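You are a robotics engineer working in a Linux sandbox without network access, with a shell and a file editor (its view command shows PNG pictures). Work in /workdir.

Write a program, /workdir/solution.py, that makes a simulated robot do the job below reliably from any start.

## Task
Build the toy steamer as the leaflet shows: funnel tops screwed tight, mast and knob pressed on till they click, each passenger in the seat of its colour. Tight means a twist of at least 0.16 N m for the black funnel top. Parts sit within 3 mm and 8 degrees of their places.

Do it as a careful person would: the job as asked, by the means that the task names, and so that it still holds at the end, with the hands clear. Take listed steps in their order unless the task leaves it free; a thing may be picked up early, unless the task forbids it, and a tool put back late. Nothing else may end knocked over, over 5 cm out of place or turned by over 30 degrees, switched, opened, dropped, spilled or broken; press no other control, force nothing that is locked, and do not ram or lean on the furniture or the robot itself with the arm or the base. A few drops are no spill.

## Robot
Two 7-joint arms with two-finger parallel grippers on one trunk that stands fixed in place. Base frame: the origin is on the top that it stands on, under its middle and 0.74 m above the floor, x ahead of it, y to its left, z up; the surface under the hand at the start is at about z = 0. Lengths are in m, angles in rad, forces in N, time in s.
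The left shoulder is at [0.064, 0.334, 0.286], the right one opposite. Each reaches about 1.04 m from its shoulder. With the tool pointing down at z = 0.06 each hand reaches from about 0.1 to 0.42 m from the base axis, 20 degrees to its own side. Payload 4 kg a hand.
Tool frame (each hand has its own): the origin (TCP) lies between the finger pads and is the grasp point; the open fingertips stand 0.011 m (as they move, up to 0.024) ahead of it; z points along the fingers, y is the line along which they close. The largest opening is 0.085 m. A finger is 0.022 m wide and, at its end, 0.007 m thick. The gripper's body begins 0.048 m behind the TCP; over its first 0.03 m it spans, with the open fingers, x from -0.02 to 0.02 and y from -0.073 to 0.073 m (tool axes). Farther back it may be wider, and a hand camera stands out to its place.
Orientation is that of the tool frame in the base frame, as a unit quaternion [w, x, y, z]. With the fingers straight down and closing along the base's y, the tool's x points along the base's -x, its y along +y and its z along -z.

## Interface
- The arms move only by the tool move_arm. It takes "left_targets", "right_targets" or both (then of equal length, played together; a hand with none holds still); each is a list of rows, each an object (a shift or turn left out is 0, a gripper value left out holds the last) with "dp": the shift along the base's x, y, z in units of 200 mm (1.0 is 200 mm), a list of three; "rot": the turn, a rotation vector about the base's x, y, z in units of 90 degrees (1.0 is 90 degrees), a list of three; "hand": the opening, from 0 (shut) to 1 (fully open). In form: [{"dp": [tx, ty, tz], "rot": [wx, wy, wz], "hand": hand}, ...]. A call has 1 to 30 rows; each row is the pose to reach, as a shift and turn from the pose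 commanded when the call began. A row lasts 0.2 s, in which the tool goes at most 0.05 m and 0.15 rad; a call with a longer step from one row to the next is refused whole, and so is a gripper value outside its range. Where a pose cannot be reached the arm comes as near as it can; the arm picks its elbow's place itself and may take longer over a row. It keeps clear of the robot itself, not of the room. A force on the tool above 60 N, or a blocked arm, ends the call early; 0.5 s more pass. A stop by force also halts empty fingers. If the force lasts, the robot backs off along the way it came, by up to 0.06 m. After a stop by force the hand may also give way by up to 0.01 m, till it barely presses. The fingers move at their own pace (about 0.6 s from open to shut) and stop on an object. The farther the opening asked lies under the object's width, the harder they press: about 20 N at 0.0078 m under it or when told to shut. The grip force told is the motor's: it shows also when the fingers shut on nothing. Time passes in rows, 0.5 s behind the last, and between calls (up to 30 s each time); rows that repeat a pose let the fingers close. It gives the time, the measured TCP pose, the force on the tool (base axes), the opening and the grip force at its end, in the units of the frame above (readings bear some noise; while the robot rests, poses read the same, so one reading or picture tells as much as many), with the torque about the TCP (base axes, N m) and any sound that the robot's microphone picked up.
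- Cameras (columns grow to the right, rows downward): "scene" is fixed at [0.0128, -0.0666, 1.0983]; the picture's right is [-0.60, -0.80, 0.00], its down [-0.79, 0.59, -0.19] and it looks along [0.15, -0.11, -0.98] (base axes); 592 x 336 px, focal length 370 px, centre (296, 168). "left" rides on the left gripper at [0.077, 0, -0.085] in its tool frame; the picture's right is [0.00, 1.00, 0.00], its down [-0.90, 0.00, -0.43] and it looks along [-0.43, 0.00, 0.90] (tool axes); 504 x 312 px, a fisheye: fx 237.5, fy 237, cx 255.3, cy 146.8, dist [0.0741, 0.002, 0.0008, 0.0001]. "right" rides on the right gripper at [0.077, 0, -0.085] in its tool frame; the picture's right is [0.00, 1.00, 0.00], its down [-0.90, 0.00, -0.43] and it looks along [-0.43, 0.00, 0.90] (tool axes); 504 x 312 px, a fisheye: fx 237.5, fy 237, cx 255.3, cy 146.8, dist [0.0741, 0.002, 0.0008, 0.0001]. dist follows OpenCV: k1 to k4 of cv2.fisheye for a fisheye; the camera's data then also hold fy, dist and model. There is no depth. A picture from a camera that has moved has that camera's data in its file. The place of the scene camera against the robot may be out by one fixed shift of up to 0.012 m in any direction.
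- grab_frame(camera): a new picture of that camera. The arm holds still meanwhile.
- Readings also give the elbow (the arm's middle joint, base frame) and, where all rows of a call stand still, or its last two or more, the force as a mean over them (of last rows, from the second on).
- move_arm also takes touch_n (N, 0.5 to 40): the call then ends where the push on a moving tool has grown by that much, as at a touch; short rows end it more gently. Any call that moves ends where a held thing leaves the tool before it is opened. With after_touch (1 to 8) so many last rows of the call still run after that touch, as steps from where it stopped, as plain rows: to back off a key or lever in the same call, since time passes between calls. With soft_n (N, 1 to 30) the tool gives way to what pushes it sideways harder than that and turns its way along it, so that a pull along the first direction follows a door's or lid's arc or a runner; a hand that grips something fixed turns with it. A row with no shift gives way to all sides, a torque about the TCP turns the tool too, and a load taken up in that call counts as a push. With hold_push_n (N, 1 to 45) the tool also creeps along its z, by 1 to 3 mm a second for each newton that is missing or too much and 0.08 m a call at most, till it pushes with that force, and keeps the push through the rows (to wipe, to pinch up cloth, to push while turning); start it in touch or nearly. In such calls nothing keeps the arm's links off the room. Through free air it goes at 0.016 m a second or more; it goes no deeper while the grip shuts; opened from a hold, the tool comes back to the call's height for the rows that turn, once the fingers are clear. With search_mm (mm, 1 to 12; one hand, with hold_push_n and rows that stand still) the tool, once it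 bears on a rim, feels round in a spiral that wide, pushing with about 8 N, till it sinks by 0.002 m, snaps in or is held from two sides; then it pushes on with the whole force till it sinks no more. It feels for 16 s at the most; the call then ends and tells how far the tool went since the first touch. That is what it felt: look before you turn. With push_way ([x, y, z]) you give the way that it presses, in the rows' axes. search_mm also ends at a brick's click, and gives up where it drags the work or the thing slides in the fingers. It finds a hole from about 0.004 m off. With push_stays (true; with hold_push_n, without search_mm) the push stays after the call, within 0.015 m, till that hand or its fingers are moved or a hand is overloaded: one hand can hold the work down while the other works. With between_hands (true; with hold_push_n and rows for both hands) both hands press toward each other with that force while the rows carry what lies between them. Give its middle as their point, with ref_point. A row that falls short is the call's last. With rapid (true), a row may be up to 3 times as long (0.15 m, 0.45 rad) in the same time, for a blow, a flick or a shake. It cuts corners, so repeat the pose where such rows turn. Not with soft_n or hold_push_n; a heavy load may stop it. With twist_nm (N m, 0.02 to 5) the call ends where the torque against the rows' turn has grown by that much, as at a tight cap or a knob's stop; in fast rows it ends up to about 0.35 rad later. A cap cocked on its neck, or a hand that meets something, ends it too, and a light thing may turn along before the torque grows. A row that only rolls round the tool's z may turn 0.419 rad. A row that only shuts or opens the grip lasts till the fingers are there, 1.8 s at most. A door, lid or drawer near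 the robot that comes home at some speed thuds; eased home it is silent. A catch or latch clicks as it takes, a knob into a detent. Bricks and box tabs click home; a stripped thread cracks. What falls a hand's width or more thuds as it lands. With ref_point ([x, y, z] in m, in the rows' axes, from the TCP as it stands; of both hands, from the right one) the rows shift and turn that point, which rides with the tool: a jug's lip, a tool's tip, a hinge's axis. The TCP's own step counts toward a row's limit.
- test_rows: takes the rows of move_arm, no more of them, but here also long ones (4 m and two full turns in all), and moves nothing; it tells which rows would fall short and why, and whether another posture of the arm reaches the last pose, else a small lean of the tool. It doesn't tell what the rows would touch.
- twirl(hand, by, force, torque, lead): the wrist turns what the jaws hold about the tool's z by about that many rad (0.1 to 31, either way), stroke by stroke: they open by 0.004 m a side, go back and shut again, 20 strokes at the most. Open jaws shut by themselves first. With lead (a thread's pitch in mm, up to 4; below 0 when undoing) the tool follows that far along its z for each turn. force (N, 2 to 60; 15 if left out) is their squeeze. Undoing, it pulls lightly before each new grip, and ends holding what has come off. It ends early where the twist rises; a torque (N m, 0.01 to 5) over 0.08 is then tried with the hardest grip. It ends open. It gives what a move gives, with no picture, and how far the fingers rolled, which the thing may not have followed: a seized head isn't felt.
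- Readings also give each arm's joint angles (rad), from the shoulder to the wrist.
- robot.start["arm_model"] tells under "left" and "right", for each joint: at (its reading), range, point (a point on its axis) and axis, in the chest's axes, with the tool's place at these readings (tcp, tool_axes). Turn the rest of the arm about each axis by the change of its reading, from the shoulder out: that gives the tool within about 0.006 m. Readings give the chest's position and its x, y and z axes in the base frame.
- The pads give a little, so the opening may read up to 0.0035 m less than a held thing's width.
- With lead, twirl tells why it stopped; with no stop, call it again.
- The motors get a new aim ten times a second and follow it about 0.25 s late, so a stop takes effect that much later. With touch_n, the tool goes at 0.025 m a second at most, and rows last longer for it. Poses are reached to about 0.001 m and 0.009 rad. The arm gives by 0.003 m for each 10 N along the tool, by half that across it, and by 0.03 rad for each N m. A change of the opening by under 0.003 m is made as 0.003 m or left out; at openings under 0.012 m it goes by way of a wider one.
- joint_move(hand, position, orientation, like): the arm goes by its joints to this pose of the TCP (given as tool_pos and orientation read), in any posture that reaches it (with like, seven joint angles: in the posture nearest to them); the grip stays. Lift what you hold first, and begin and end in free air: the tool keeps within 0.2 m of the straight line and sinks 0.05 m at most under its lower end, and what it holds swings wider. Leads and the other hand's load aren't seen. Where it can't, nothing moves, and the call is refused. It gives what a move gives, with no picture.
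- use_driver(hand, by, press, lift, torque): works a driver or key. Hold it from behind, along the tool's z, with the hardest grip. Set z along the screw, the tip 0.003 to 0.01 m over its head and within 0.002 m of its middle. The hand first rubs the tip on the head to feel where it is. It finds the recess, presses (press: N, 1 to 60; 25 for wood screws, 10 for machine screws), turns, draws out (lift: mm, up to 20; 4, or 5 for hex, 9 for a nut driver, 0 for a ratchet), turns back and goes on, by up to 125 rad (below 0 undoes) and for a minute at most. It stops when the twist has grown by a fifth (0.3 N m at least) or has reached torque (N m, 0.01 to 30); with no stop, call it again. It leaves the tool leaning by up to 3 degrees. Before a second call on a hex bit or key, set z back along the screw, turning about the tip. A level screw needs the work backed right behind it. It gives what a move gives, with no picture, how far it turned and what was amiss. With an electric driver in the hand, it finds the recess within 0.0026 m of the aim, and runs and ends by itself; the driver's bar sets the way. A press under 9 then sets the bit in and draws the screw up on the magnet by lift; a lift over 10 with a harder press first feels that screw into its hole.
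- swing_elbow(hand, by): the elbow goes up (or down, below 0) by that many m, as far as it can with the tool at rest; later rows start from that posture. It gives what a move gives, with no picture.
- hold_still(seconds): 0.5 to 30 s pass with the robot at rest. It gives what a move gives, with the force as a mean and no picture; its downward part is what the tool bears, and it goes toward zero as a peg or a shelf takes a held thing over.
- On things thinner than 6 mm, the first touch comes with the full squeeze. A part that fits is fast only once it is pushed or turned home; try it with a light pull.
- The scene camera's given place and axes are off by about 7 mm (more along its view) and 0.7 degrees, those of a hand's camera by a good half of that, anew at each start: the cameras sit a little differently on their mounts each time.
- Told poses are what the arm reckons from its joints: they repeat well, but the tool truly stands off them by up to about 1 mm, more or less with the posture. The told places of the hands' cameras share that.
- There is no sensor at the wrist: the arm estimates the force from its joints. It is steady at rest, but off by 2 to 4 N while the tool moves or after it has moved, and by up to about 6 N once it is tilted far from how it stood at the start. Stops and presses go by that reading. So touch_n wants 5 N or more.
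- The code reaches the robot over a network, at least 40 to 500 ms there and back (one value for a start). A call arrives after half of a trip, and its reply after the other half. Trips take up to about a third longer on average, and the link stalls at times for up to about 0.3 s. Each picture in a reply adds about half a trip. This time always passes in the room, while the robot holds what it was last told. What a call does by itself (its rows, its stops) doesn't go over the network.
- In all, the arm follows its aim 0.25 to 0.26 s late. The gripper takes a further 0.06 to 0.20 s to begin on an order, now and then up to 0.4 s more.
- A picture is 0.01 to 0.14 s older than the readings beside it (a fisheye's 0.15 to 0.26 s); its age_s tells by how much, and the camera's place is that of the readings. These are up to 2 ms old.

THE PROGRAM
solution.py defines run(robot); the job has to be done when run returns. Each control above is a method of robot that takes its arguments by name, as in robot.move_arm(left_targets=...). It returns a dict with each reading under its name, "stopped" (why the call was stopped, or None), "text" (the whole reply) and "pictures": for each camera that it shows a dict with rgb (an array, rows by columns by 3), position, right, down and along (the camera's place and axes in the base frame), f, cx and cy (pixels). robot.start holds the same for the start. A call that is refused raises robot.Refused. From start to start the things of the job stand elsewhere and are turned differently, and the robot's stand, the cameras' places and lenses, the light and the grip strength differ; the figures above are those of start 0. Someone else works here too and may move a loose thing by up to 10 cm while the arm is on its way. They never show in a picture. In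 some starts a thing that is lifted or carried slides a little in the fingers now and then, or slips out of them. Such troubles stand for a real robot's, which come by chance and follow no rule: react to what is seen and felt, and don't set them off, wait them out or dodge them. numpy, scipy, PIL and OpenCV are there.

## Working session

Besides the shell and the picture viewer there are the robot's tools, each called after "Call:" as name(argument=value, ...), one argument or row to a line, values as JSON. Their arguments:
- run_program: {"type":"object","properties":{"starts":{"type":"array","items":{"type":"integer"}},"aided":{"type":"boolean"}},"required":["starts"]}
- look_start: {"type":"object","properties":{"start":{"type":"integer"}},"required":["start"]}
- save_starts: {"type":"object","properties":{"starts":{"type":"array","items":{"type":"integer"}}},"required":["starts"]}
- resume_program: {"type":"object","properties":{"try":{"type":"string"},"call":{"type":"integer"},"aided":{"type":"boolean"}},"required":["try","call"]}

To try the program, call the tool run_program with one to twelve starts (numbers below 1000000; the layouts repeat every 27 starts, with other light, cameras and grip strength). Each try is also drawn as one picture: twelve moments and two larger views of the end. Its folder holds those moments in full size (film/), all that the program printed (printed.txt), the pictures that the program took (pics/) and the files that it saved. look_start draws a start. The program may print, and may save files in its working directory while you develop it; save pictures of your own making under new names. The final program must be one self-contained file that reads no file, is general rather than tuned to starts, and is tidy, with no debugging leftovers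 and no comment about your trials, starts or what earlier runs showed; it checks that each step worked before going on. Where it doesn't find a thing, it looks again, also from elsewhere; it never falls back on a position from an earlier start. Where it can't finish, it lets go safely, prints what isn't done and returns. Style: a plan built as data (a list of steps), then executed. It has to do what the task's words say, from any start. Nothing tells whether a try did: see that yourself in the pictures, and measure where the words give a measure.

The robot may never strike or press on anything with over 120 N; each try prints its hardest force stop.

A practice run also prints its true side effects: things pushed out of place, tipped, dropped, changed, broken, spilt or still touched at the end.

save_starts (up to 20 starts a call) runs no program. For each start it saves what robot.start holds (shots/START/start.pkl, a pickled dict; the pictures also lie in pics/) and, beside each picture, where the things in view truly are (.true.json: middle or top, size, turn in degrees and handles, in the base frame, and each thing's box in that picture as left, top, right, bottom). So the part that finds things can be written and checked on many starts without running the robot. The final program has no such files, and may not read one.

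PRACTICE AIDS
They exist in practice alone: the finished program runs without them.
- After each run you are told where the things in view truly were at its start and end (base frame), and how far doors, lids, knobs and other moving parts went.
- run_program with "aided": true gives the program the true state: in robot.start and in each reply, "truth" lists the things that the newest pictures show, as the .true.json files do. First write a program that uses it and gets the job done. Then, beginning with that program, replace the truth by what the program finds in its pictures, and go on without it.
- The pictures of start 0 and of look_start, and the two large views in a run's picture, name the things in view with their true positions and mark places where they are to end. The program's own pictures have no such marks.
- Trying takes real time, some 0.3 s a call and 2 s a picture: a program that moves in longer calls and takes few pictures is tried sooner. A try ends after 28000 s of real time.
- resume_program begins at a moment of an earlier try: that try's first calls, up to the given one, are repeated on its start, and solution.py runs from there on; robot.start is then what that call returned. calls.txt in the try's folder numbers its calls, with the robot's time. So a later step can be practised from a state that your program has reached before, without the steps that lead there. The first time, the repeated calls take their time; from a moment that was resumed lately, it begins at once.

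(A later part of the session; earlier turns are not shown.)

```bash
cd /workdir; cat src/d_arm.py src/e_scene.py
```

```text
# ---------------------------------------------------------------- arms

UPPER_ARM, FOREARM, HAND_LENGTH = 0.4208, 0.3143, 0.3095
JOINT_LIMITS = np.array([2.9, 2.1, 2.9, 2.51, 2.9, 1.95, 2.9])
MOST_ROWS = 30
GIVE = 0.3 * MM
RELEASE_GAP = 4 * MM


class Trouble(Exception):
    """An attempt did not go as planned."""


class Lost(Trouble):
    """A part went missing near a place."""

    def __init__(self, message, place):
        super().__init__(message)
        self.place = place


def pointing(yaw, lean=0.0):
    """The tool pointing down with its camera toward yaw, and leaning over to the camera's side by lean."""
    return turn(z=yaw) @ turn(y=lean) @ turn(x=np.pi)


def viewpoint(target, distance, yaw, lean):
    """The tool's pose at which its camera sees the target from that far, a little above the picture's middle."""
    camera = pointing(yaw, lean) @ CAMERA_MOUNT
    ray = camera[:3, :3] @ [0, -np.sin(8 * DEG), np.cos(8 * DEG)]
    return shift(*(target - distance * ray - camera[:3, 3])) @ pointing(yaw, lean)


class Arm:
    """One arm. It takes and gives poses as its own camera sees them, which is a little off its readings."""

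    def __init__(self, robot, side):
        self.robot, self.side = robot, side
        model = robot.start["arm_model"][side]
        self.shoulder = np.array(robot.start["chest position"]) + [*model["point"][0][:2], 0]
        self.senses = np.where(np.arange(7) % 2, 1, np.sign(model["axis"][0][2]))
        self.correction = np.eye(4)
        self.bias = np.zeros(3)
        self.held = None
        self.fastened = False
        self.note(robot.start)
        self.aim = self.measured

    def note(self, reply):
        w, x, y, z = reply[f"{self.side}_orientation"]
        self.measured = shift(*reply[f"{self.side}_tool_pos"])
        self.measured[:3, :3] = Rotation.from_quat([x, y, z, w]).as_matrix()
        self.opening = reply[f"{self.side}_grip_width"]
        self.joints = np.array(reply[f"{self.side}_joint angles"])
        self.fastened |= any(sound in str(reply.get("heard")) for sound in ("snap", "click"))
        return reply

    def check_grip(self):
        if self.held and self.opening < self.held.width - 7 * MM:
            name, self.held = self.held.shape.name, None
            raise Lost(f"the {name} slipped out of the fingers", self.tool[:3, 3])

    @property
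    def cloud(self):
        """Points all over the hand and what it holds, in the tool frame."""
        hand = hand_shape(self.opening).cloud
        return np.vstack([hand, moved(self.held.pose, self.held.shape.cloud)]) if self.held else hand

    @property
    def rest(self):
        """Where the hand waits, out of the other arm's way."""
        side = np.sign(self.shoulder[1])
        return shift(self.shoulder[0] + 0.23, self.shoulder[1] + 0.27 * side, 0.3) @ pointing(50 * DEG * side)

    @cached_property
    def stations(self):
        """Postures all round the shoulder, by which the hand can make a detour."""
        postures = [self.posture(shift(*self.shoulder[:2]) @ turn(z=side) @ shift(radius, 0, 0.3) @ pointing(0, lean))
                    for side in np.arange(-160, 161, 20) * DEG for radius in (0.15, 0.22, 0.32) for lean in (0, 25 * DEG)]
        return [posture for posture in postures if posture is not None]

    @property
    def tool(self):
        return shift(*self.bias) @ self.aim

    def posture(self, tool):
        """The joint angles that put the tool there with the elbow up, or None."""
        wrist = tool[:3, 3] - HAND_LENGTH * tool[:3, 2] - self.shoulder
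        span = norm(wrist)
        if not 0.2 < span < UPPER_ARM + FOREARM - 0.015 or norm(wrist[:2]) < 0.12:
            return None
        swing = np.arctan2(wrist[1], wrist[0])
        bend = np.arccos((span ** 2 - UPPER_ARM ** 2 - FOREARM ** 2) / (2 * UPPER_ARM * FOREARM))
        tilt = np.arccos(wrist[2] / span) - np.arcsin(FOREARM * np.sin(bend) / span)
        hand = (inverse(turn(z=swing) @ turn(y=tilt + bend)) @ tool)[:3, :3]
        joints = np.array([swing, tilt, 0, bend, -np.arctan2(hand[1, 2], hand[0, 2]), np.arccos(hand[2, 2]),
                           wrapped(np.pi - np.arctan2(hand[2, 1], -hand[2, 0]))])
        return joints * self.senses if (np.abs(joints) < JOINT_LIMITS).all() and joints[5] > 0.1 else None

    def tool_at(self, joints):
        q = joints * self.senses
        return (shift(*self.shoulder) @ turn(z=q[0]) @ turn(y=q[1]) @ shift(z=UPPER_ARM) @ turn(z=-q[2])
                @ turn(y=q[3]) @ shift(z=FOREARM) @ turn(z=-q[4]) @ turn(y=q[5]) @ shift(z=HAND_LENGTH)
                @ turn(z=np.pi - q[6]))

    def play(self, ways, spins, opening=None, **options):
        """Plays rows of shifts and turns from the present aim, and keeps track of where the aim ends up."""
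        rows = [{"dp": (way / 0.2).tolist(), "rot": (spin / (np.pi / 2)).tolist()} for way, spin in zip(ways, spins)]
        if opening is not None:
            rows[0]["hand"] = float(np.clip(opening / MAX_OPENING, 0, 1))
        reply = self.note(self.robot.move_arm(**{f"{self.side}_targets": rows}, **options))
        start, goal = self.aim, nudged(self.aim, np.r_[ways[-1], spins[-1]])
        if reply["stopped"] and not spins[-1].any():
            line = unit(ways[-1])
            goal = shift(*line * (line @ (self.measured - start)[:3, 3])) @ start
        return reply, self.arrive(goal, 4 * MM + GIVE * options.get("touch_n", 0))

    def arrive(self, goal, tolerance):
        """Takes the goal as the aim if the tool is there, else the place where it comes to rest; tells which."""
        arrived = norm((self.measured - goal)[:3, 3]) < tolerance and norm(rotation_between(goal, self.measured)) < 0.03
        if not arrived:
            self.note(self.robot.hold_still(seconds=1.0))
        self.aim = goal if arrived else self.measured
        self.check_grip()
        return arrived

    def move(self, target, step=0.04, tries=2):
        """Goes to a pose in a straight line through free air. A first try may only take the load off the arm."""
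        way, spin = (target - self.tool)[:3, 3], rotation_between(self.tool, target)
        count = int(max(1, np.ceil(norm(way) / step), np.ceil(norm(spin) / 0.13)))
        if count >= MOST_ROWS:
            self.move(nudged(self.tool, np.r_[way, spin] / 2), step)
            return self.move(target, step)
        shares = np.r_[np.arange(1, count + 1) / count, 1][:, None]
        reply, arrived = self.play(shares * way, shares * spin)
        if reply["stopped"] or not arrived and tries == 1:
            raise Trouble(f"the {self.side} arm did not get there ({reply['stopped'] or 'out of reach'})")
        if not arrived:
            self.move(target, step, tries - 1)

    def rise(self, height, step=0.012):
        self.move(raised(self.tool, height), step)

    def probe(self, way, length, force, step=4 * MM):
        """Goes that far along a way, or till it touches something with that force; tells how far it got."""
        start = self.tool[:3, 3]
        count = min(MOST_ROWS, max(1, int(np.ceil(length / step))))
        self.play(np.outer(np.arange(1, count + 1) / count, length * way), np.zeros((count, 3)), touch_n=force)
        return (self.tool[:3, 3] - start) @ way

    def lower(self, depth, force, step=4 * MM):
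        return self.probe(-UP, depth, force, step)

    def feel_down(self, force):
        """Feels round on a rim for the way in, and takes the push off again if it finds none."""
        still = {f"{self.side}_targets": [{"dp": [0, 0, 0]}] * 3}
        if not self.note(self.robot.move_arm(**still, hold_push_n=force, search_mm=3, push_way=[0, 0, -1]))["stopped"]:
            self.play(np.outer([0.5, 1, 1], 2 * force * GIVE * UP), np.zeros((3, 3)))
        self.aim = self.measured
        self.check_grip()

    def twirl(self, angle, torque, lead):
        """Screws in what lies between the jaws; tells whether the twist rose to the torque. The jaws end open."""
        reply = self.note(self.robot.twirl(hand=self.side, by=angle, force=20, torque=torque, lead=lead / MM))
        self.aim, self.held = self.measured, None
        dbg("twirl", reply["stopped"], reply.get("fingers rolled"), reply.get("strokes"), self.tool[:3, 3] * 1000, reply[f"{self.side}_wrist_torque"])  #DBG
        return "twist" in str(reply["stopped"])

    def swing(self, target, joints, splits=2):
        """Goes to a pose by the joints and ends near these angles; a way too wide for one go is split."""
        goal = shift(*-self.bias) @ target
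        x, y, z, w = Rotation.from_matrix(goal[:3, :3]).as_quat().tolist()
        try:
            reply = self.note(self.robot.joint_move(hand=self.side, position=goal[:3, 3].tolist(),
                                                    orientation=[w, x, y, z], like=joints.tolist()))
        except self.robot.Refused as refusal:
            if not splits:
                raise Trouble(f"the {self.side} arm refused to go there ({refusal})")
            halfway = (self.joints + joints) / 2
            self.swing(self.tool_at(halfway), halfway, splits - 1)
            return self.swing(target, joints, splits - 1)
        if not self.arrive(goal, 6 * MM) or reply["stopped"]:
            raise Trouble(f"the {self.side} arm did not get there ({reply['stopped']})")

    def set_opening(self, opening):
        self.play(np.zeros((1, 3)), np.zeros((1, 3)), opening)

    def release(self):
        width, self.held = self.held.width, None
        self.set_opening(width + 2 * RELEASE_GAP)

    def look(self, settle=True):
        if settle:
            self.note(self.robot.hold_still(seconds=0.5))
            self.check_grip()
        picture = self.robot.grab_frame(camera=self.side)["pictures"][self.side]
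        view = View(picture, self.opening, self.correction, self.held)
        self.bias = (view.tool - self.measured)[:3, 3]
        return view


# ---------------------------------------------------------------- what stands on the table

ROOM = 12 * MM
STRAY_REACH = 0.13


class Obstacles:
    """Things with all the space under them, so that what is clear of them can also rise straight up."""

    def __init__(self, things):
        self.planes, boxes = [], []
        for thing in things:
            for solid in (solid for solid in thing.shape.solids if not solid.flat):
                normals, corners = solid.normals @ thing.pose[:3, :3].T, moved(thing.pose, solid.corners)
                planes = np.c_[normals, -solid.offsets - normals @ thing.position][normals[:, 2] > -0.05]
                self.planes.append(planes * (1 + 4 * planes[:, 2:3] ** 8))
                boxes.append([corners.min(0) - ROOM, corners.max(0) + ROOM])
        self.low, self.high = np.array(boxes).swapaxes(0, 1)

    def room(self, points):
        """How much room the points have, up to ROOM. A gap above a level face counts five times."""
        points = points[points[:, 2].argsort()]
        least = min(ROOM, 5 * points[0, 2])
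        about = (self.low[:, :2] < points[:, :2].max(0)).all(1) & (self.high > points.min(0)).all(1)
        for body in np.flatnonzero(about):
            near = points[:points[:, 2].searchsorted(self.high[body, 2])]
            near = near[((near[:, :2] > self.low[body, :2]) & (near[:, :2] < self.high[body, :2])).all(1)]
            if len(near):
                least = min(least, (near @ self.planes[body][:, :3].T + self.planes[body][:, 3]).max(1).min())
        return least


def around(point, reach):
    return point[0] - reach, point[0] + reach, point[1] - reach, point[1] + reach


def rests(shape):
    """The ways in which a part can rest on a level floor, with its middle over the origin."""
    ways = [np.eye(4), turn(y=np.pi / 2)] + [turn(x=np.pi / 2)] * bool(shape.period) + [turn(y=np.pi)] * (not shape.reversible)
    return [shift(*-moved(way, shape.middle)[:2], -moved(way, shape.corners)[:, 2].min()) @ way for way in ways]


def overlap(one, other):
    """Whether two things claim the same space."""
    if norm(one.middle - other.middle) > sum(thing.shape.radius + thing.shape.height / 2 for thing in (one, other)):
        return False
    return any(solid.holds(moved(inverse(outer.pose) @ inner.pose, inner.shape.cloud), -3 * MM).any()
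               for outer, inner in permutations((one, other)) for solid in outer.shape.solids)


class Scene:
    """What is known of the things on the table."""

    def __init__(self, shoulders, parts):
        self.fixtures = [Thing(POLE, np.eye(4))] + [Thing(SHOULDER, shift(*shoulder[:2])) for shoulder in shoulders]
        self.parts = parts
        self.hull = None
        self.trays, self.loose, self.mounted = [], [], []

    @property
    def things(self):
        return self.fixtures + ([self.hull] if self.hull else []) + self.mounted + self.loose

    @property
    def missing(self):
        missing = list(self.parts)
        for thing in self.loose + self.mounted:
            missing.remove(thing.shape)
        return missing

    def put_hull(self, pose):
        """Takes a new pose for the hull, with all that is mounted on it."""
        for part in self.mounted:
            part.pose = pose @ inverse(self.hull.pose) @ part.pose
        self.hull = Thing(HULL, pose)

    def neighbours(self, thing):
        """The loose things that may be in the fingers' way to a thing, the nearest first."""
        gaps = {other: norm(moved(other.pose, other.shape.cloud) - thing.middle).min() for other in self.loose}
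        return [other for other in sorted(gaps, key=gaps.get) if other is not thing and gaps[other] < thing.shape.radius + 0.04]

    def obstacles(self, without=None):
        trays = [Thing(TRAY_BODY, tray.pose) for tray in self.trays]
        return Obstacles([thing for thing in self.things + trays if thing is not without])

    def sight(self, view, shape, itself=None, in_hand=False):
        return Sight(view, shape, [thing for thing in self.things if thing is not itself], in_hand)

    def floor(self, point):
        in_tray = any(TRAY_BODY.solids[0].holds(moved(inverse(tray.pose), [*point[:2], MM])) for tray in self.trays)
        return TRAY_FLOOR * MM if in_tray else 0.0

    def settled(self, thing, view):
        """The thing's pose, moved along the line of sight till it rests on the table or in its tray."""
        ray = thing.middle - view.camera[:3, 3]
        drop = self.floor(thing.middle) - moved(thing.pose, thing.shape.corners)[:, 2].min()
        return shift(*ray * drop / ray[2]) @ thing.pose

    def find_trays(self, view, area):
        for match in search(self.sight(view, TRAY), headings(TRAY, np.eye(4)), area, 2)[::-1]:
            if match.score > 1.1:
                self.trays = [tray for tray in self.trays if norm(tray.position - match.thing.position) > 0.2]
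                self.trays.append(match.thing)

    def find_leaflet(self, view):
        x, y, _ = self.hull.position
        facing_the_robot = [turn(z=yaw) for yaw in np.arange(-12, 13, 3) * DEG]
        found = search(Sight(view, LEAFLET), facing_the_robot, (x + 0.12, x + 0.5, y - 0.25, y + 0.25))
        self.fixtures += [match.thing for match in found[:1]]
        return bool(found)

    def candidates(self, views, shape, attitudes, view, area, itself=None):
        """Places in the area where the view suggests the shape, judged by all the views."""
        sights = [self.sight(other, shape, itself) for other in views]
        attitudes = [raised(attitude, TRAY_FLOOR * MM) for attitude in attitudes]
        for match in search(self.sight(view, shape, itself), attitudes, area, self.parts.count(shape) + 1):
            pose = self.settled(match.thing, view)
            yield fit(sights, pose, resting(shape, pose, lift=8 * MM if shape.radius > 0.05 else 0), (4, 3, 2, 1.5, 1.5))

    def fits_in(self, match, itself=None):
        clear = not any(overlap(match.thing, other) for other in self.things if other is not itself)
        return match.good and match.score > 1.0 and clear

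    def recognise(self, views, areas, rests=lambda shape: [np.eye(4)]):
        """Takes in those of the missing parts that rest on the table or a tray in the views; each covers an area."""
        known = len(self.loose)
        self.take_in(views, [match for shape in dict.fromkeys(self.missing) for view, area in zip(views, areas)
                             for rest in rests(shape)
                             for match in self.candidates(views, shape, headings(shape, rest), view, area)])
        if self.missing and len(self.loose) > known:
            self.recognise(views, areas, rests)

    def recognise_tumbled(self, views, area):
        """Takes in those of the missing parts that lie on other things or lean against them."""
        for shape in dict.fromkeys(self.missing):
            sights = [self.sight(view, shape) for view in views]
            alike = [thing for thing in self.loose + self.mounted if set(thing.shape.skin[2]) & set(shape.skin[2])]
            found = search_tumbled(sights, area, alike + self.fixtures) + search_tumbled(sights[::-1], area, alike + self.fixtures)
            self.take_in(views, [match for match in found if match.score > 1.2 and self.supported(match.thing)])

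    def supported(self, thing):
        """Whether a thing touches the table or something else, and does not reach into the table."""
        points = moved(thing.pose, thing.shape.cloud)
        return points[:, 2].min() > -3 * MM and self.obstacles().room(points - 5 * MM * UP) < 3 * MM

    def take_in(self, views, matches):
        for match in sorted(matches, key=lambda match: -match.score):
            thing = match.thing
            if thing.shape in self.missing and self.fits_in(match):
                match = judge([self.sight(view, thing.shape) for view in views], thing.pose)
                dbg("seen", thing.shape.name, thing.middle * 1000, np.arccos(thing.pose[2, 2].clip(-1, 1)) / DEG, match, self.fits_in(match))  #DBG
                if self.fits_in(match):
                    self.loose.append(thing)

    def follow(self, view, thing):
        """Corrects a loose thing's pose by a view, also where it has been moved; tells whether it shows."""
        shape, sight = thing.shape, self.sight(view, thing.shape, thing)
        match = track(sight, thing.pose)
        if not (match.good and match.score > 1.1):
            rest = raised(placed(thing.pose, 0), -moved(placed(thing.pose, 0), shape.corners)[:, 2].min())
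            found = self.candidates([view], shape, headings(shape, rest), view, around(thing.position, STRAY_REACH), thing)
            match = max([match, *(other for other in found if self.fits_in(other, thing))], key=lambda one: one.score)
            dbg("follow", shape.name, (match.thing.position - thing.position) * 1000, match)  #DBG
        if match.good:
            thing.pose = match.thing.pose
        return match.good

    def follow_others(self, view, target):
        """Brings the loose things around a target up to date, as far as the view shows them."""
        for thing in self.loose:
            near = thing is not target and norm((thing.position - target.position)[:2]) < 1.5 * STRAY_REACH
            if near and self.sight(view, thing.shape, thing).contour(thing.pose)[-1] > 0.7:
                self.follow(view, thing)

    def follow_hull(self, view, play=None):
        """Corrects the hull's pose by a view, by about that play if that will do; tells whether it shows."""
        sight, pose = self.sight(view, HULL, self.hull), self.hull.pose
        matches = [fit([sight], pose, resting(HULL, pose, play), (5, 3, 2, 1.5, 1.5))] if play else []
        if not any(match.good and match.on_edges > 0.65 for match in matches):
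            matches.append(track(sight, pose))
        if not any(match.good and match.on_edges > 0.6 for match in matches):
            matches += search(Sight(view, HULL), headings(HULL, np.eye(4)), around(pose[:3, 3], STRAY_REACH))
        match = max(matches, key=lambda one: one.score)
        dbg("hull", (match.thing.position - self.hull.position) * 1000, (heading(match.thing.pose) - heading(pose)) / DEG, match)  #DBG
        if match.good:
            self.put_hull(match.thing.pose)
        return match.good

    def free_spots(self, near, without=None):
        """Spots on the bare table with some room around them, the nearest first."""
        obstacles, sides = self.obstacles(without), [thing.position[1] for thing in [self.hull, *self.trays]]
        disc = np.vstack([level(oval(radius, radius, 16), 3 * MM) for radius in (5 * MM, 20 * MM, 35 * MM)])
        spots, given = product(np.arange(0.12, 0.48, 0.02), np.arange(min(sides) - 0.08, max(sides) + 0.08, 0.02), [0]), []
        for spot in sorted(map(np.array, spots), key=lambda spot: norm(spot - near)):
            if all(norm(spot - old) > 0.07 for old in given) and obstacles.room(disc + spot) >= ROOM:
                given.append(spot)
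                yield spot

    def resting_at(self, spot, shape, attitudes, without=None):
        """The poses in those of the attitudes in which a part has room all round on a spot."""
        obstacles, poses = self.obstacles(without), [shift(*spot) @ attitude for attitude in attitudes]
        return [pose for pose in poses if obstacles.room(moved(pose, shape.cloud) * [1, 1, 0] + 3 * MM * UP) >= ROOM]
```

```bash
cd /workdir; cat src/f_grips.py src/h_plan.py
```

```text
# ---------------------------------------------------------------- choosing ways

CRUISE_LEVEL = 0.26
SAG = 0.02


def way_across(arm, target, obstacles, lowest):
    """A way for the hand to a pose, as low as is safe: a pose over the start, postures to pass, a pose over the target."""
    cloud = arm.cloud

    def room(joints):
        return obstacles.room(moved(raised(arm.tool_at(joints), -SAG), cloud))

    def clear(first, last, margin):
        count = 2 + int(np.abs(last - first) @ [0.5, 0.5, 0.3, 0.3, 0.2, 0.3, 0.1] / 0.02)
        return all(room(joints) > margin for joints in np.linspace(first, last, count))

    def ends(height):
        start, goal = (raised(pose, max(0, height - pose[2, 3])) for pose in (arm.tool, target))
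        return start, arm.posture(start) if start[2, 3] > arm.tool[2, 3] + MM else arm.joints, arm.posture(goal), goal

    for height in np.arange(max(lowest, min(arm.tool[2, 3], target[2, 3], CRUISE_LEVEL)), CRUISE_LEVEL + 0.1, 0.02):
        start, first, last, goal = ends(height)
        if first is not None and last is not None and clear(first, last, 0.6 * ROOM):
            return start, [], goal
    start, first, last, goal = ends(CRUISE_LEVEL)
    if first is None or last is None:
        return None
    margin = min(0.6 * ROOM, room(first) - MM, room(last) - MM)
    unvisited = sorted((joints for joints in arm.stations if room(joints) >= ROOM),
                       key=lambda joints: norm(joints - first) + norm(joints - last))
    ways = [[first]]
    for way in ways:
        if clear(way[-1], last, margin):
            return start, way[1:], goal
        reached = [clear(way[-1], joints, margin if len(way) == 1 else 0.6 * ROOM) for joints in unvisited]
        ways += [way + [joints] for joints, free in zip(unvisited, reached) if free]
        unvisited = [joints for joints, free in zip(unvisited, reached) if not free]
    return None


# ---------------------------------------------------------------- choosing grips

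LEANS = np.array([0, 5, -5, 10, -10, 20, -20, 30, -30, 40, -40, 50, -50]) * DEG
FINGER_GAPS = (12 * MM, 5 * MM)
LET_FALL = 3 * MM
PUSH_RUN_UP, PUSH_LENGTH = 17 * MM, 40 * MM


@dataclass
class Grip:
    """How an arm takes a thing, which may count as spun about its axis, and where that hold lets it put it."""
    arm: Arm
    spin: np.ndarray
    hold: np.ndarray
    opening: float
    goal: np.ndarray
    cost: float


def pinch(shape, point, attitude):
    """The tool's pose in a part's frame when the pads close on it to both sides of a point."""
    return shift(*point) @ attitude @ shift(z=PAD_DEPTH - fingertip(Thing(shape, inverse(attitude)).width))


def hold_on(shape, lean, level, yaw=0.0, aside=0.0):
    """A hold on an upright part, with the fingertips at a level."""
    height = level + PAD_DEPTH * np.cos(lean) + PAD_HALF_WIDTH * abs(np.sin(lean))
    return pinch(shape, (aside, 0, height), pointing(yaw, lean))


def closing_ways(shape):
    """The yaws at which the fingers can close on a part: across it, and lengthwise if it is short."""
    return [0.0, np.pi / 2] if shape.period and shape.radius < 35 * MM else [0.0]


def spare_holds(shape, level):
    """Holds that get a part out of a tight spot, though they may not do for mounting it."""
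    asides = (0, 0.03, -0.03) if shape.radius > 50 * MM else (0,)
    return [hold_on(shape, lean, height, yaw, aside) for height in (level, max(level, shape.height - 10 * MM))
            for yaw in closing_ways(shape) for aside in asides for lean in LEANS[[0, 3, 4, 7, 8]]]


@lru_cache(maxsize=None)
def tilting_holds(shape):
    """Holds from all round a part, some of which let it be given a quarter turn."""
    widest = shape.corners[norm(shape.corners[:, :2]) > shape.radius - (2 * MM if shape.period else 0.7 * MM), 2]
    waist = np.outer(np.linspace(widest.min() + MM, widest.max() - MM, 20), UP)

    def sound(hold):
        opening, points = narrow_opening(shape, hold), moved(inverse(hold), waist)
        on_pad = np.minimum(PAD_HALF_WIDTH - np.abs(points[:, 0]), fingertip(opening - 2 * FINGER_GAPS[-1]) - points[:, 2])
        hand = moved(hold, hand_shape(opening).cloud)
        return on_pad.max() > 4 * MM and not any(solid.holds(hand, 3 * MM).any() for solid in shape.solids if not solid.flat)

    ways = [turn(z=yaw) for yaw in closing_ways(shape)] + [turn(x=np.pi / 2)] * int(shape.height < 60 * MM)
    offsets = np.array([0, 1, -1]) * min(5 * MM, max(2 * shape.radius, shape.height) / 7)
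    holds = [pinch(shape, shape.middle + moved(way, (aside, 0, up)), way @ pointing(0, lean * DEG))
             for way, lean, aside, up in product(ways, np.arange(-180, 180, 15), offsets, offsets)]
    return list(filter(sound, holds))


def narrow_opening(shape, hold):
    return Thing(shape, inverse(hold)).width + 2 * FINGER_GAPS[-1]


def symmetries(shape):
    return [turn(z=angle) for angle in np.arange(0, 2 * np.pi - 0.01, shape.period or 15 * DEG)]


def strain(arm, tool, opening, obstacles, shunned=(), least_room=2.5 * MM):
    """How awkward and how cramped a pose of the tool is; inf where the arm can't go there and straight up."""
    if tool[2, 2] > -0.4 or (hand_shape(opening).corners @ tool[2, :3]).min() < -tool[2, 3]:
        return np.inf
    postures = [arm.posture(raised(tool, share * (CRUISE_LEVEL - tool[2, 3]))) for share in (0, 0.5, 1)]
    if any(posture is None for posture in postures):
        return np.inf
    room = obstacles.room(moved(tool, hand_shape(opening).cloud))
    if room < least_room:
        return np.inf
    near_limits = (ramp(np.abs(postures), JOINT_LIMITS - 0.15, JOINT_LIMITS) ** 2).sum(1).max()
    failed = sum(norm(rotation_between(tool, old)) < 25 * DEG and norm((tool - old)[:3, 3]) < 0.05 for old in shunned)
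    return (6 * (1 - room / ROOM) ** 2 + (np.arccos(np.clip(-tool[2, 2], -1, 1)) / (30 * DEG)) ** 2
            + 0.05 * postures[0][6] ** 2 + np.ptp(postures, axis=0)[4] ** 2 + near_limits + failed)


def usable(arm, shape, poses, holds, obstacles):
    """Those of the holds in which the arm can have a part at one of the poses."""
    spun = [pose @ spin for pose in poses for spin in symmetries(shape)]
    for hold in holds:
        opening = narrow_opening(shape, hold)
        if any(np.isfinite(strain(arm, pose @ hold, opening, obstacles)) for pose in spun):
            yield hold


def blocked(tool, point, obstacles):
    """Whether something stands between the hand's camera and a point."""
    return obstacles.room(np.linspace(point, moved(tool, CAMERA_MOUNT[:3, 3]), 30)) < 5 * MM


def best_grip(arm, thing, holds, goals, hover, scene, shunned):
    """The easiest of these holds by which the arm can take the thing and put it at one of the goals, or None.

    The camera should see the thing while it hovers over the goal.
    """
    shape, before, after = thing.shape, scene.obstacles(), scene.obstacles(without=thing)
    spins, best = symmetries(shape), None
    for hold in holds:
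        width = Thing(shape, inverse(hold)).width
        takes = [(strain(arm, thing.pose @ spin @ hold, opening, before, shunned), spin, opening)
                 for spin in spins for opening in (min(MAX_OPENING, width + 2 * gap) for gap in FINGER_GAPS)]
        if min(cost for cost, _, _ in takes) >= (best.cost if best else np.inf):
            continue
        puts = [(strain(arm, goal @ hold, width + 2 * RELEASE_GAP, after, shunned)
                 + 2 * blocked(raised(goal @ hold, hover), goal[:3, 3] + (shape.height + hover) * UP, after), goal)
                for goal in (goal @ spin for goal in goals for spin in spins)]
        for (take, spin, opening), (put, goal) in product(takes, puts):
            turned_round = shape.period and goal[:3, 0] @ (thing.pose @ spin)[:3, 0] < -0.5
            cost = take + put + 4 * turned_round
            if cost < (best.cost if best else np.inf):
                best = Grip(arm, spin, hold, opening, goal, cost)
    return best


def stopovers(arms, thing, scene):
    """Lists of poses at which to let a thing go on its way to the hull: upright ones, then ones it can be stood up from."""
    shape, (upright, *others) = thing.shape, rests(thing.shape)
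    between_arms, along_hull = np.array([0.42, scene.hull.position[1] / 2, 0]), turn(z=heading(scene.hull.pose))
    if thing.upright:
        for spot in islice(scene.free_spots(between_arms), 4):
            yield scene.resting_at(spot, shape, [along_hull])
        return
    obstacles, spots = scene.obstacles(thing), list(islice(scene.free_spots(between_arms, thing), 6))
    goals = [[raised(pose, LET_FALL) for pose in scene.resting_at(spot, shape, headings(shape, upright), thing)] for spot in spots]
    yield from goals
    for rest in others[bool(shape.period):]:
        for index, spot in enumerate(spots):
            turning = [(arm, list(usable(arm, shape, goals[index], tilting_holds(shape), obstacles))) for arm in arms]
            goals[index] = [raised(pose, LET_FALL) for pose in scene.resting_at(spot, shape, headings(shape, rest), thing)
                            if any(list(usable(arm, shape, [raised(pose, -MM)], holds, obstacles)) for arm, holds in turning)]
            yield goals[index]


def best_push(arms, thing, scene, shunned):
    """An arm, its pose and a way for a push with shut fingers that gets a thing into the open or off its edge; or None."""
    before, after, pushes = scene.obstacles(), scene.obstacles(without=thing), []
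    points = moved(thing.pose, thing.shape.cloud)
    low, high = points[:, 2].min(), points[:, 2].max()
    levels = [high - 7 * MM] if thing.on_edge else [low + 2 * MM, min(low + 11 * MM, high - 3 * MM)]
    for angle in np.arange(0, 360, 15) * DEG:
        way, aside, _ = turn(z=angle)[:3, :3].T
        ahead = (points - thing.middle)[np.abs((points - thing.middle) @ aside) < PAD_HALF_WIDTH] @ way
        if min(after.room(points + share * PUSH_LENGTH * way + 3 * MM * UP) for share in (0.25, 0.5, 0.75, 1)) < 0:
            continue
        rooms = [after.room(points + PUSH_LENGTH * way + 3 * MM * UP + off) for off in square(0.015, 0.015)]
        drawback = 20 * (1 - np.mean(rooms) / ROOM) + thing.on_edge * np.ptp(points @ way) / MM
        for arm, level, yaw, lean in product(arms, levels, np.arange(4) * 90 * DEG, LEANS[[0, 5, 6]]):
            start = (shift(*(thing.middle + (ahead.min() - PUSH_RUN_UP) * way)[:2], level + PAD_HALF_WIDTH * abs(np.sin(lean)))
                     @ pointing(angle + yaw, lean) @ shift(z=-fingertip(0)))
            cost = drawback + (level - low) / 0.01 + strain(arm, start, 0, before, shunned)
            if np.isfinite(cost):
                cost += max(strain(arm, shift(*length * way) @ start, 0, after) for length in (0.02, 0.04, PUSH_RUN_UP + PUSH_LENGTH))
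                pushes += [(cost, arm, start, way)] * int(np.isfinite(cost))
    return min(pushes, key=lambda push: push[0])[1:] if pushes else None


# ---------------------------------------------------------------- the plan

ATTEMPTS = 10


@dataclass(eq=False)
class Step:
    """Mount a part at a place on the hull (mm toward the bow and to port), with its foot at a level (mm).

    It goes onto a peg or into a seat that ends at the entry level, and may be screwed tight or pressed till it clicks.
    """
    part: Shape
    place: tuple
    level: float
    entry: float
    finish: str = ""

    @property
    def seat(self):
        return shift(*np.array([*self.place, self.level]) * MM)

    @property
    def travel(self):
        return (self.entry - self.level) * MM


def leaflet_plan(seats):
    midships, mast = (-18, 0), (125, 0)
    return [*(Step(BOAT, (-18, side), DECK_LEVEL, 47) for side in (44, -44)),
            Step(SALOON, midships, DECK_LEVEL, 138),
            Step(DECK, midships, 70, 138),
            Step(CABIN, (-104, 0), DECK_LEVEL, 50),
            Step(WHEELHOUSE, (68, 0), DECK_LEVEL, 50),
            *(Step(FUNNEL, post, 78, 138) for post in POSTS),
            *(Step(BAND, post, 112, 138) for post in POSTS),
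            *(Step(TOP, post, 124, 138, "screw") for post in POSTS),
            Step(BUOY, (-150, 0), DECK_LEVEL, 62),
            Step(MAST, mast, DECK_LEVEL, 50, "click"),
            Step(BASKET, mast, 112, 157),
            Step(KNOB, mast, 149.7, 157, "click"),
            *(Step(PASSENGERS[colour], place, DECK_LEVEL, 47) for colour, place in seats.items())]


def persist(builder, work, *arguments):
    """Tries a piece of work a few times, with the hands emptied in between; tells whether it got done."""
    builder.shunned.clear()
    last = None
    for attempt in range(ATTEMPTS + 1):
        try:
            if last:
                builder.recover(last)
            if attempt < ATTEMPTS:
                work(*arguments)
                return True
        except Trouble as trouble:
            last = trouble
            print(f"Trouble: {trouble}.")
            dbg("TROUBLE", trouble)  #DBG
    return False


def run(robot):
    builder = Builder(robot, [step.part for step in leaflet_plan(SEATS)])
    ready = persist(builder, builder.survey)
    plan = leaflet_plan(builder.seats or SEATS)
    while ready and plan:
        dbg("=====", plan[0].part.name, plan[0].place)  #DBG
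        if not persist(builder, builder.mount, plan[0]):
            break
        plan.pop(0)
    for arm in builder.arms:
        persist(builder, builder.park, arm)
    print("Not mounted: " + ", ".join(step.part.name for step in plan) if plan else "The steamer is built.")
```

```bash
cd /workdir; cat src/g_builder.py
```

```text
# ---------------------------------------------------------------- the work

LOOKOUTS = [np.array([x, y, 0]) for x in (0.35, 0.1) for y in (0, -0.28, 0.25, -0.55)]
CALIBRATION_VIEWS = [(0.40, 0, -20), (0.29, -90, -10), (0.29, 180, 10), (0.29, 0, 25), (0.29, 90, -10), (0.24, 0, 0)]
ABOVE_ALL_PARTS = 0.17
HOVER = 5 * MM
SEAT_TOLERANCE = 2.5 * MM
TOUCH = 6
THREAD_PITCH, THREAD_LENGTH = 3 * MM, 8.2 * MM
TIGHT = 0.3
CLICK_TRAVEL, CLICK_FORCES = 2.5 * MM, (25, 33, 40)


class Builder:
    """Finds the parts and mounts them, with one arm at work and the other at rest."""

    def __init__(self, robot, parts):
        self.arms = [Arm(robot, side) for side in ("left", "right")]
        self.scene = Scene([arm.shoulder for arm in self.arms], parts)
        self.seats = None
        self.shunned = []
        self.placed = {}

    # ---- moving

    def nearest_arms(self, point):
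        middle = self.scene.hull.position[1] if self.scene.hull else -np.inf
        return self.arms if point[1] > middle else self.arms[::-1]

    def cross(self, arm, target):
        """Takes the hand to a pose: straight up, across by the joints, and straight down."""
        way = way_across(arm, target, self.scene.obstacles(), ABOVE_ALL_PARTS if self.scene.missing and not arm.held else 0)
        try:
            if not way:
                raise Trouble(f"the {arm.side} arm has no free way there")
            start, stations, goal = way
            dbg("cross", arm.side, start[2, 3], len(stations), goal[:3, 3])  #DBG
            if start[2, 3] > arm.tool[2, 3] + MM:
                arm.move(start, 0.025)
            for joints in stations:
                arm.swing(arm.tool_at(joints), joints)
            arm.swing(goal, arm.posture(goal))
            if goal[2, 3] > target[2, 3] + MM:
                arm.move(target, 0.025)
        except Trouble:
            self.shunned.append(target)
            raise

    def park(self, arm):
        if norm((arm.tool - arm.rest)[:3, 3]) > 0.01:
            self.cross(arm, arm.rest)

    def other(self, arm):
        return self.arms[arm is self.arms[0]]

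    def travel(self, arm, target):
        self.park(self.other(arm))
        self.cross(arm, target)

    # ---- looking

    def watch(self, arm, target, distance, yaw, lean=-10 * DEG):
        """A view of the target, from as near to that side and lean as the arm can get."""
        if not arm.held and arm.opening < MAX_OPENING - 5 * MM:
            self.withdraw(arm)
            arm.set_opening(MAX_OPENING)
        obstacles = self.scene.obstacles()
        changes = product(np.arange(-180, 180, 20) * DEG, np.arange(-20, 51, 10) * DEG)
        for aside, over in sorted(changes, key=lambda change: abs(change[0]) + 2 * abs(change[1])):
            tool = viewpoint(target, distance, yaw + aside, lean + over)
            if (tool[2, 3] > ABOVE_ALL_PARTS and arm.posture(tool) is not None
                    and obstacles.room(moved(raised(tool, -0.02), arm.cloud)) >= ROOM):
                self.travel(arm, tool)
                return arm.look()
        raise Trouble(f"the {arm.side} arm cannot look there")

    def withdraw(self, arm):
        if arm.tool[2, 3] < ABOVE_ALL_PARTS + 0.05:
            arm.rise(ABOVE_ALL_PARTS + 0.05 - arm.tool[2, 3], 0.02)

    def find_hull(self, arm):
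        known = [self.scene.hull.position] if self.scene.hull else []
        for spot, yaw in product(known + LOOKOUTS[:3], (0, 90 * DEG)):
            view = self.watch(arm, spot, 0.4, yaw)
            for match in search(Sight(view, HULL), headings(HULL, np.eye(4)), around(spot, 0.25))[:1]:
                return self.scene.put_hull(match.thing.pose)
        raise Trouble("the hull is nowhere to be seen")

    def calibrate(self, arm):
        """Learns how the arm's camera sits, from views of the bare hull; gives those views."""
        centre = self.scene.hull.position + DECK_LEVEL * MM * UP
        views = [self.watch(arm, centre, distance, yaw * DEG, lean * DEG) for distance, yaw, lean in CALIBRATION_VIEWS]
        correction, pose = calibrate(views, self.scene.hull.pose)
        for view in views:
            view.camera = view.told @ correction
        marks = [judge([Sight(view, HULL)], pose).on_edges for view in views]
        dbg("calibrated", arm.side, correction[:3, 3] * 1000, rotation_between(np.eye(4), correction) * 1000, pose[:2, 3] * 1000, heading(pose) / DEG, np.array(marks))  #DBG
        if min(marks) < 0.6:
            raise Trouble("the views of the hull disagree")
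        arm.correction = correction
        self.scene.put_hull(pose)
        return views

    def views_of(self, spot):
        """Two views of a spot from different sides."""
        arm = self.nearest_arms(spot)[0]
        views = [self.watch(arm, spot, 0.36, 0), self.watch(arm, spot, 0.32, -60 * DEG * np.sign(arm.shoulder[1]))]
        self.scene.find_trays(views[0], around(spot, 0.15))
        return views

    def survey(self):
        """Finds the hull, the leaflet, the trays and the parts, and calibrates both cameras."""
        scene = self.scene
        self.find_hull(self.arms[0])
        views, areas = [], []
        for arm in self.arms:
            of_hull = self.calibrate(arm)
            if not any(thing.shape is LEAFLET for thing in scene.fixtures):
                any(scene.find_leaflet(view) for view in of_hull)
            if len(scene.trays) < 2:
                scene.find_trays(of_hull[0], around(scene.hull.position, 0.45))
            for spot in [tray.position for tray in scene.trays if self.nearest_arms(tray.position)[0] is arm]:
                views += self.views_of(spot)
                areas += [around(spot, 0.2)] * 2
        self.seats = seat_colours(of_hull, scene.hull.pose)
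        dbg("survey", self.seats, [t.position * 1000 for t in scene.trays + scene.fixtures[3:]])  #DBG
        scene.recognise(views, areas)
        self.hunt(scene.hull.position)

    def hunt(self, near):
        """Looks for the missing parts, first around a point and then all over the table."""
        scene = self.scene
        twins = [thing.position for thing in scene.loose if thing.shape in scene.missing]
        for spot in [near * [1, 1, 0]] + sorted(LOOKOUTS, key=lambda spot: norm(spot - [*twins, near][0])):
            if not scene.missing:
                return
            dbg("hunt", spot, [shape.name for shape in scene.missing])  #DBG
            with suppress(Trouble):
                views = self.views_of(spot)
                scene.recognise(views, [around(spot, 0.22)] * 2, rests)
                scene.recognise_tumbled(views, around(spot, 0.15))

    # ---- taking and mounting

    def grip_level(self, thing):
        return max(thing.shape.grip_level, self.scene.floor(thing.position) + 2 * MM - thing.position[2])

    def choose_grip(self, thing, holds, goals, hover=HOVER):
        for arm in self.nearest_arms(thing.position):
            grip = best_grip(arm, thing, holds, goals, hover, self.scene, self.shunned)
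            if grip:
                for pose in (thing.pose @ grip.spin, grip.goal):  #DBG
                    t = pose @ grip.hold; dbg("grip", arm.side, t[:3, 3] * 1000, "yaw", heading(t) / DEG, "lean", np.arcsin(-t[2, 0]) / DEG, "open", grip.opening * 1000, "cost", grip.cost)  #DBG
                return grip
        return None

    def take(self, thing, grip):
        """Picks a thing up, after two looks at it on the way down."""
        arm, scene, shape = grip.arm, self.scene, thing.shape
        top = moved(thing.pose, shape.corners)[:, 2].max()
        tips = moved(thing.pose @ grip.spin @ grip.hold, hand_shape(grip.opening).corners)[:, 2].min()
        low = top - tips + 15 * MM

        def tool(height):
            return raised(thing.pose @ grip.spin @ grip.hold, height)

        self.travel(arm, tool(low + 0.07))
        arm.set_opening(grip.opening)
        for height in (low + 0.07, low):
            view, expected = arm.look(), thing.middle
            if not scene.follow(view, thing):
                scene.loose.remove(thing)
                raise Lost(f"the {shape.name} was not where it had been", expected)
            dbg("look", shape.name, (thing.middle - expected) * 1000, judge([scene.sight(view, shape, thing)], thing.pose))  #DBG
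            scene.follow_others(view, thing)
            if norm(thing.middle - expected) > 10 * MM or np.isinf(strain(arm, tool(0), grip.opening, scene.obstacles(), (), MM)):
                raise Trouble(f"the {shape.name} or a thing beside it has been moved")
            arm.move(tool(height), 0.02)
            if height > low:
                arm.move(tool(low), 0.02)
        if arm.lower(low, TOUCH + 2) < low - 2 * MM:
            self.shunned.append(tool(0))
            raise Trouble(f"the fingers met something on their way to the {shape.name}")
        arm.set_opening(0)
        dbg("shut", arm.opening * 1000, (arm.measured - arm.aim)[:3, 3] * 1000)  #DBG
        held = Thing(shape, inverse(grip.hold))
        if not -5.5 * MM < arm.opening - held.width < 3 * MM:
            arm.set_opening(grip.opening)
            raise Trouble(f"the fingers did not close on the {shape.name}")
        scene.loose.remove(thing)
        arm.held = held
        self.check_hold(arm, arm.look(settle=False), lifted=False)
        arm.rise(0.03, 0.01)

    def check_hold(self, arm, view, lifted=True):
        """Corrects by a view how the part sits between the fingers."""
        arm.held.pose = fit_in_hand(self.scene.sight(view, arm.held.shape, in_hand=True), arm.held, lifted)

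    def line_up(self, arm, seat, height, play=None):
        """Looks at the hull and at the part in the hand, and brings the part to that height over its seat.

        Tells how far over the seat the part has to be let go, so that the fingers keep clear.
        """
        scene, view, before = self.scene, arm.look(), self.scene.hull
        if not scene.follow_hull(view, play) or norm(scene.hull.position - before.position) > 10 * MM:
            self.withdraw(arm)
            self.find_hull(self.other(arm))
            raise Trouble("the hull has been moved")
        self.check_hold(arm, view)
        tool, obstacles = scene.hull.pose @ seat @ inverse(arm.held.pose), scene.obstacles()
        dbg("line up", (raised(tool, height) - arm.tool)[:3, 3] * 1000, rotation_between(arm.tool, tool) / DEG, (arm.measured - arm.aim)[:3, 3] * 1000)  #DBG
        for spare in np.arange(5) * MM:
            if np.isfinite(strain(arm, raised(tool, spare), arm.opening, obstacles, (), 0)):
                arm.move(raised(tool, height), 0.01)
                return spare
        raise Trouble(f"the {arm.held.shape.name} cannot be mounted as it is held")

    def insert(self, arm, seat, entry, short):
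        """Lowers the part onto the peg that ends entry above its seat, till it is that short of the seat."""
        def gap():
            return (arm.tool @ arm.held.pose)[2, 3] - seat[2, 3]

        self.travel(arm, raised(self.scene.hull.pose @ seat @ inverse(arm.held.pose), entry + 0.05))
        self.line_up(arm, seat, entry + 0.05)
        arm.lower(0.05 - HOVER, TOUCH)
        height = entry + HOVER
        for attempt in range(4):
            end = max(short, self.line_up(arm, seat, height, 0.4 * MM))
            arm.lower(gap() - end + SEAT_TOLERANCE, TOUCH)
            dbg("lowered", gap() * 1000, (arm.measured - arm.aim)[:3, 3] * 1000)  #DBG
            if attempt and gap() > end + SEAT_TOLERANCE:
                arm.feel_down(TOUCH + 2)
                dbg("felt", gap() * 1000)  #DBG
            if gap() < end + SEAT_TOLERANCE:
                return
            arm.rise(HOVER)
            height = gap()
        arm.rise(max(HOVER, entry + 0.02 - gap()))
        raise Trouble(f"the {arm.held.shape.name} did not go on")

    def screw_tight(self, arm, part, height):
        """Runs a top that stands so high over its seat down its thread, and tightens it."""
        hold, tight = hold_on(part.shape, 0, part.shape.grip_level), False
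        if arm.held and norm(arm.held.pose[:2, 3]) > 1.2 * MM:
            arm.release()
        for angle in (max(2 * np.pi * height / THREAD_PITCH - 3, 2 * np.pi), 2 * np.pi, 2 * np.pi, 2 * np.pi):
            if not arm.held:
                arm.move(placed(arm.tool, moved(raised(part.pose, height), hold[:3, 3])), 0.012)
            before, tight, height = tight, arm.twirl(angle, TIGHT, THREAD_PITCH), 2 * MM
            if before and tight:
                break
        arm.fastened = True

    def press(self, arm, part, height, force):
        """Presses on a part that stands so high over its seat; the fingertips straddle a post that runs through it."""
        opening = 14 * MM if part.shape.reversible or part.shape is BASKET else 0
        arm.set_opening(opening)
        above = part.position + (height + part.shape.height + 0.015) * UP
        arm.move(placed(arm.tool, above - fingertip(opening) * arm.tool[:3, 2]), 0.02)
        arm.lower(0.015 + height + 1.3 * force * GIVE, force, MM)
        arm.fastened |= force >= CLICK_FORCES[-1]

    def standing(self, part, view):
        """How far above its seat a mounted part shows, or None if it does not show there."""
        self.scene.follow_hull(view, 0.4 * MM)
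        sight = self.scene.sight(view, part.shape, part)
        pose, _ = sight.slide(part.pose, np.outer(np.arange(-2, 20), MM * UP))
        match = fit([sight], pose, resting(part.shape, pose, 0.1 * MM, 5 * MM))
        dbg("standing", (match.thing.pose - part.pose)[:3, 3] * 1000, match)  #DBG
        return (match.thing.pose - part.pose)[2, 3] if match.good else None

    def mount(self, step):
        """Does one step of the plan and checks it."""
        if step not in self.placed:
            self.put_on(step)
        self.confirm(step)

    def fetch(self, step):
        """Picks up a part for the step, in a hold by which it can be mounted; gives that grip."""
        scene, shape = self.scene, step.part
        if shape in scene.missing:
            self.hunt(scene.hull.position)
        for _ in range(5):
            choices = [thing for thing in scene.loose if thing.shape is shape]
            if not choices:
                raise Trouble(f"the {shape.name} is nowhere to be seen")
            thing = min(choices, key=lambda thing: norm(thing.position - scene.hull.position))
            holds = [hold_on(shape, lean, self.grip_level(thing)) for lean in (LEANS[:1] if step.finish == "screw" else LEANS)]
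            grip = thing.upright and self.choose_grip(thing, holds, [scene.hull.pose @ step.seat], step.travel + HOVER)
            if grip:
                self.take(thing, grip)
                return grip
            if thing.on_edge:
                self.shove(thing)
            if not any(self.rearrange(other) for other in [thing, *scene.neighbours(thing)]):
                self.shove(thing)
                break
        raise Trouble(f"there is no way to take the {shape.name} to its place")

    def put_on(self, step):
        scene, grip = self.scene, self.fetch(step)
        arm, seat = grip.arm, inverse(scene.hull.pose) @ grip.goal
        arm.fastened = False
        try:
            self.insert(arm, seat, step.travel, {"screw": THREAD_LENGTH, "click": CLICK_TRAVEL}.get(step.finish, 0))
            if step.finish == "click" and not arm.fastened:
                arm.lower(10 * MM, CLICK_FORCES[0], MM)
                dbg("pushed", arm.fastened)  #DBG
        except Lost as lost:
            far = norm((lost.place - grip.goal[:3, 3])[:2]) > 0.03
            if far or self.inspect(arm, Thing(step.part, scene.hull.pose @ seat)) is None:
                raise
        part = Thing(step.part, scene.hull.pose @ seat)
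        scene.mounted.append(part)
        self.placed[step] = part, grip
        if arm.held and step.finish == "screw":
            self.screw_tight(arm, part, THREAD_LENGTH)
        elif arm.held:
            arm.release()

    def inspect(self, arm, part):
        """How far over its seat a part stands, by a look from above and, if it seems amiss, from two more sides."""
        tips = moved(arm.tool, hand_shape(arm.opening).corners)[:, 2].min()
        arm.rise(max(MM, part.position[2] + part.shape.height + 0.025 - tips))
        heights = [self.standing(part, arm.look())]
        for aside in (60, -120):
            if heights[-1] is None or heights[-1] > SEAT_TOLERANCE:
                heights.append(self.standing(part, self.watch(arm, part.middle, 0.27, heading(arm.tool) + aside * DEG)))
        return min((height for height in heights if height is not None), default=None)

    def confirm(self, step):
        """Makes sure that a part just let go sits on its seat and is fastened if it should be; helps it home if not."""
        part, grip = self.placed[step]
        arm, forces = grip.arm, list(CLICK_FORCES if step.finish else [2 * TOUCH])
        while (height := self.inspect(arm, part)) is not None:
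            if height <= SEAT_TOLERANCE and (arm.fastened or not step.finish):
                return
            if not forces:
                break
            force = forces.pop(0)
            self.travel(arm, raised(part.pose @ grip.hold, height + part.shape.height + 0.025))
            if step.finish == "screw":
                self.screw_tight(arm, part, height)
            else:
                self.press(arm, part, height, force)
        if height is None:
            return self.trace(step)
        if not step.finish:
            self.scene.mounted.remove(self.placed.pop(step)[0])
            self.scene.loose.append(Thing(part.shape, raised(part.pose, height)))
        raise Trouble(f"the {part.shape.name} stands too high")

    def trace(self, step):
        """Looks for a part that went home by feel but does not show there. It stays mounted unless it lies elsewhere."""
        scene, (part, _) = self.scene, self.placed[step]
        scene.mounted.remove(part)
        self.hunt(part.position)
        scene.loose = [thing for thing in scene.loose if norm(thing.middle - part.middle) > SEAT_TOLERANCE]
        if part.shape not in scene.missing:
            del self.placed[step]
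            raise Trouble(f"the {part.shape.name} did not stay on")
        scene.mounted.append(part)

    def rearrange(self, thing):
        """Puts a thing where both arms reach it, and nearer to upright if it is not; tells whether there was a way."""
        holds = spare_holds(thing.shape, self.grip_level(thing)) + ([] if thing.upright else tilting_holds(thing.shape))
        holds = [hold for arm in self.arms for hold in usable(arm, thing.shape, [thing.pose], holds, self.scene.obstacles())]
        holds = list({id(hold): hold for hold in holds}.values())
        for goals in stopovers(self.arms, thing, self.scene) if holds else []:
            grip = goals and self.choose_grip(thing, holds, goals)
            if grip:
                self.take(thing, grip)
                self.set_down(grip.arm, grip.goal)
                return True
        return False

    def shove(self, thing):
        """Pushes a thing with shut fingers, if there is a way; it has to be found anew after that."""
        push = best_push(self.arms, thing, self.scene, self.shunned)
        if push:
            arm, start, way = push
            dbg("shove", thing.shape.name, arm.side, start[:3, 3] * 1000, way)  #DBG
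            self.shunned.append(start)
            self.withdraw(arm)
            arm.set_opening(0)
            self.travel(arm, raised(start, 0.06))
            if arm.lower(0.06, TOUCH + 2) < 0.056:
                raise Trouble(f"the fingers met something on their way to the {thing.shape.name}")
            self.scene.loose.remove(thing)
            arm.probe(way, PUSH_RUN_UP + PUSH_LENGTH, TOUCH + 2)
            arm.move(shift(*-5 * MM * way) @ arm.tool)
            raise Lost(f"the {thing.shape.name} could not be taken as it lay and has been pushed", arm.tool[:3, 3])

    def recover(self, trouble):
        """Leaves both hands empty and clear of the table, and looks for a part that got lost."""
        for arm in self.arms:
            if arm.held:
                self.withdraw(arm)
                self.put_down(arm)
            self.withdraw(arm)
        if isinstance(trouble, Lost):
            self.hunt(trouble.place)

    def put_down(self, arm):
        """Puts the part in the hand on the nearest free spot, upright if the hold allows."""
        scene, held, obstacles = self.scene, arm.held, self.scene.obstacles()
        for rest, spot in product(rests(held.shape), list(scene.free_spots(arm.tool[:3, 3]))):
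            goals = [goal @ spin for goal in scene.resting_at(spot, held.shape, headings(held.shape, rest))
                     for spin in symmetries(held.shape)]
            strains = [strain(arm, raised(goal @ inverse(held.pose), 8 * MM), held.width + 2 * RELEASE_GAP, obstacles)
                       for goal in goals]
            if np.isfinite(strains).any():
                return self.set_down(arm, goals[np.argmin(strains)])
        arm.lower(arm.tool[2, 3], TOUCH, 0.01)
        arm.release()
        raise Lost(f"there was no free spot for the {held.shape.name}", arm.tool[:3, 3])

    def set_down(self, arm, goal):
        self.travel(arm, raised(goal @ inverse(arm.held.pose), 0.04))
        self.check_hold(arm, arm.look())
        arm.move(raised(goal @ inverse(arm.held.pose), 0.03), 0.02)
        arm.lower(0.03 + 4 * MM, TOUCH)
        thing = Thing(arm.held.shape, raised(goal, -moved(goal, arm.held.shape.corners)[:, 2].min()))
        arm.release()
        self.scene.loose.append(thing)
        arm.rise(thing.shape.height + 0.02)
```

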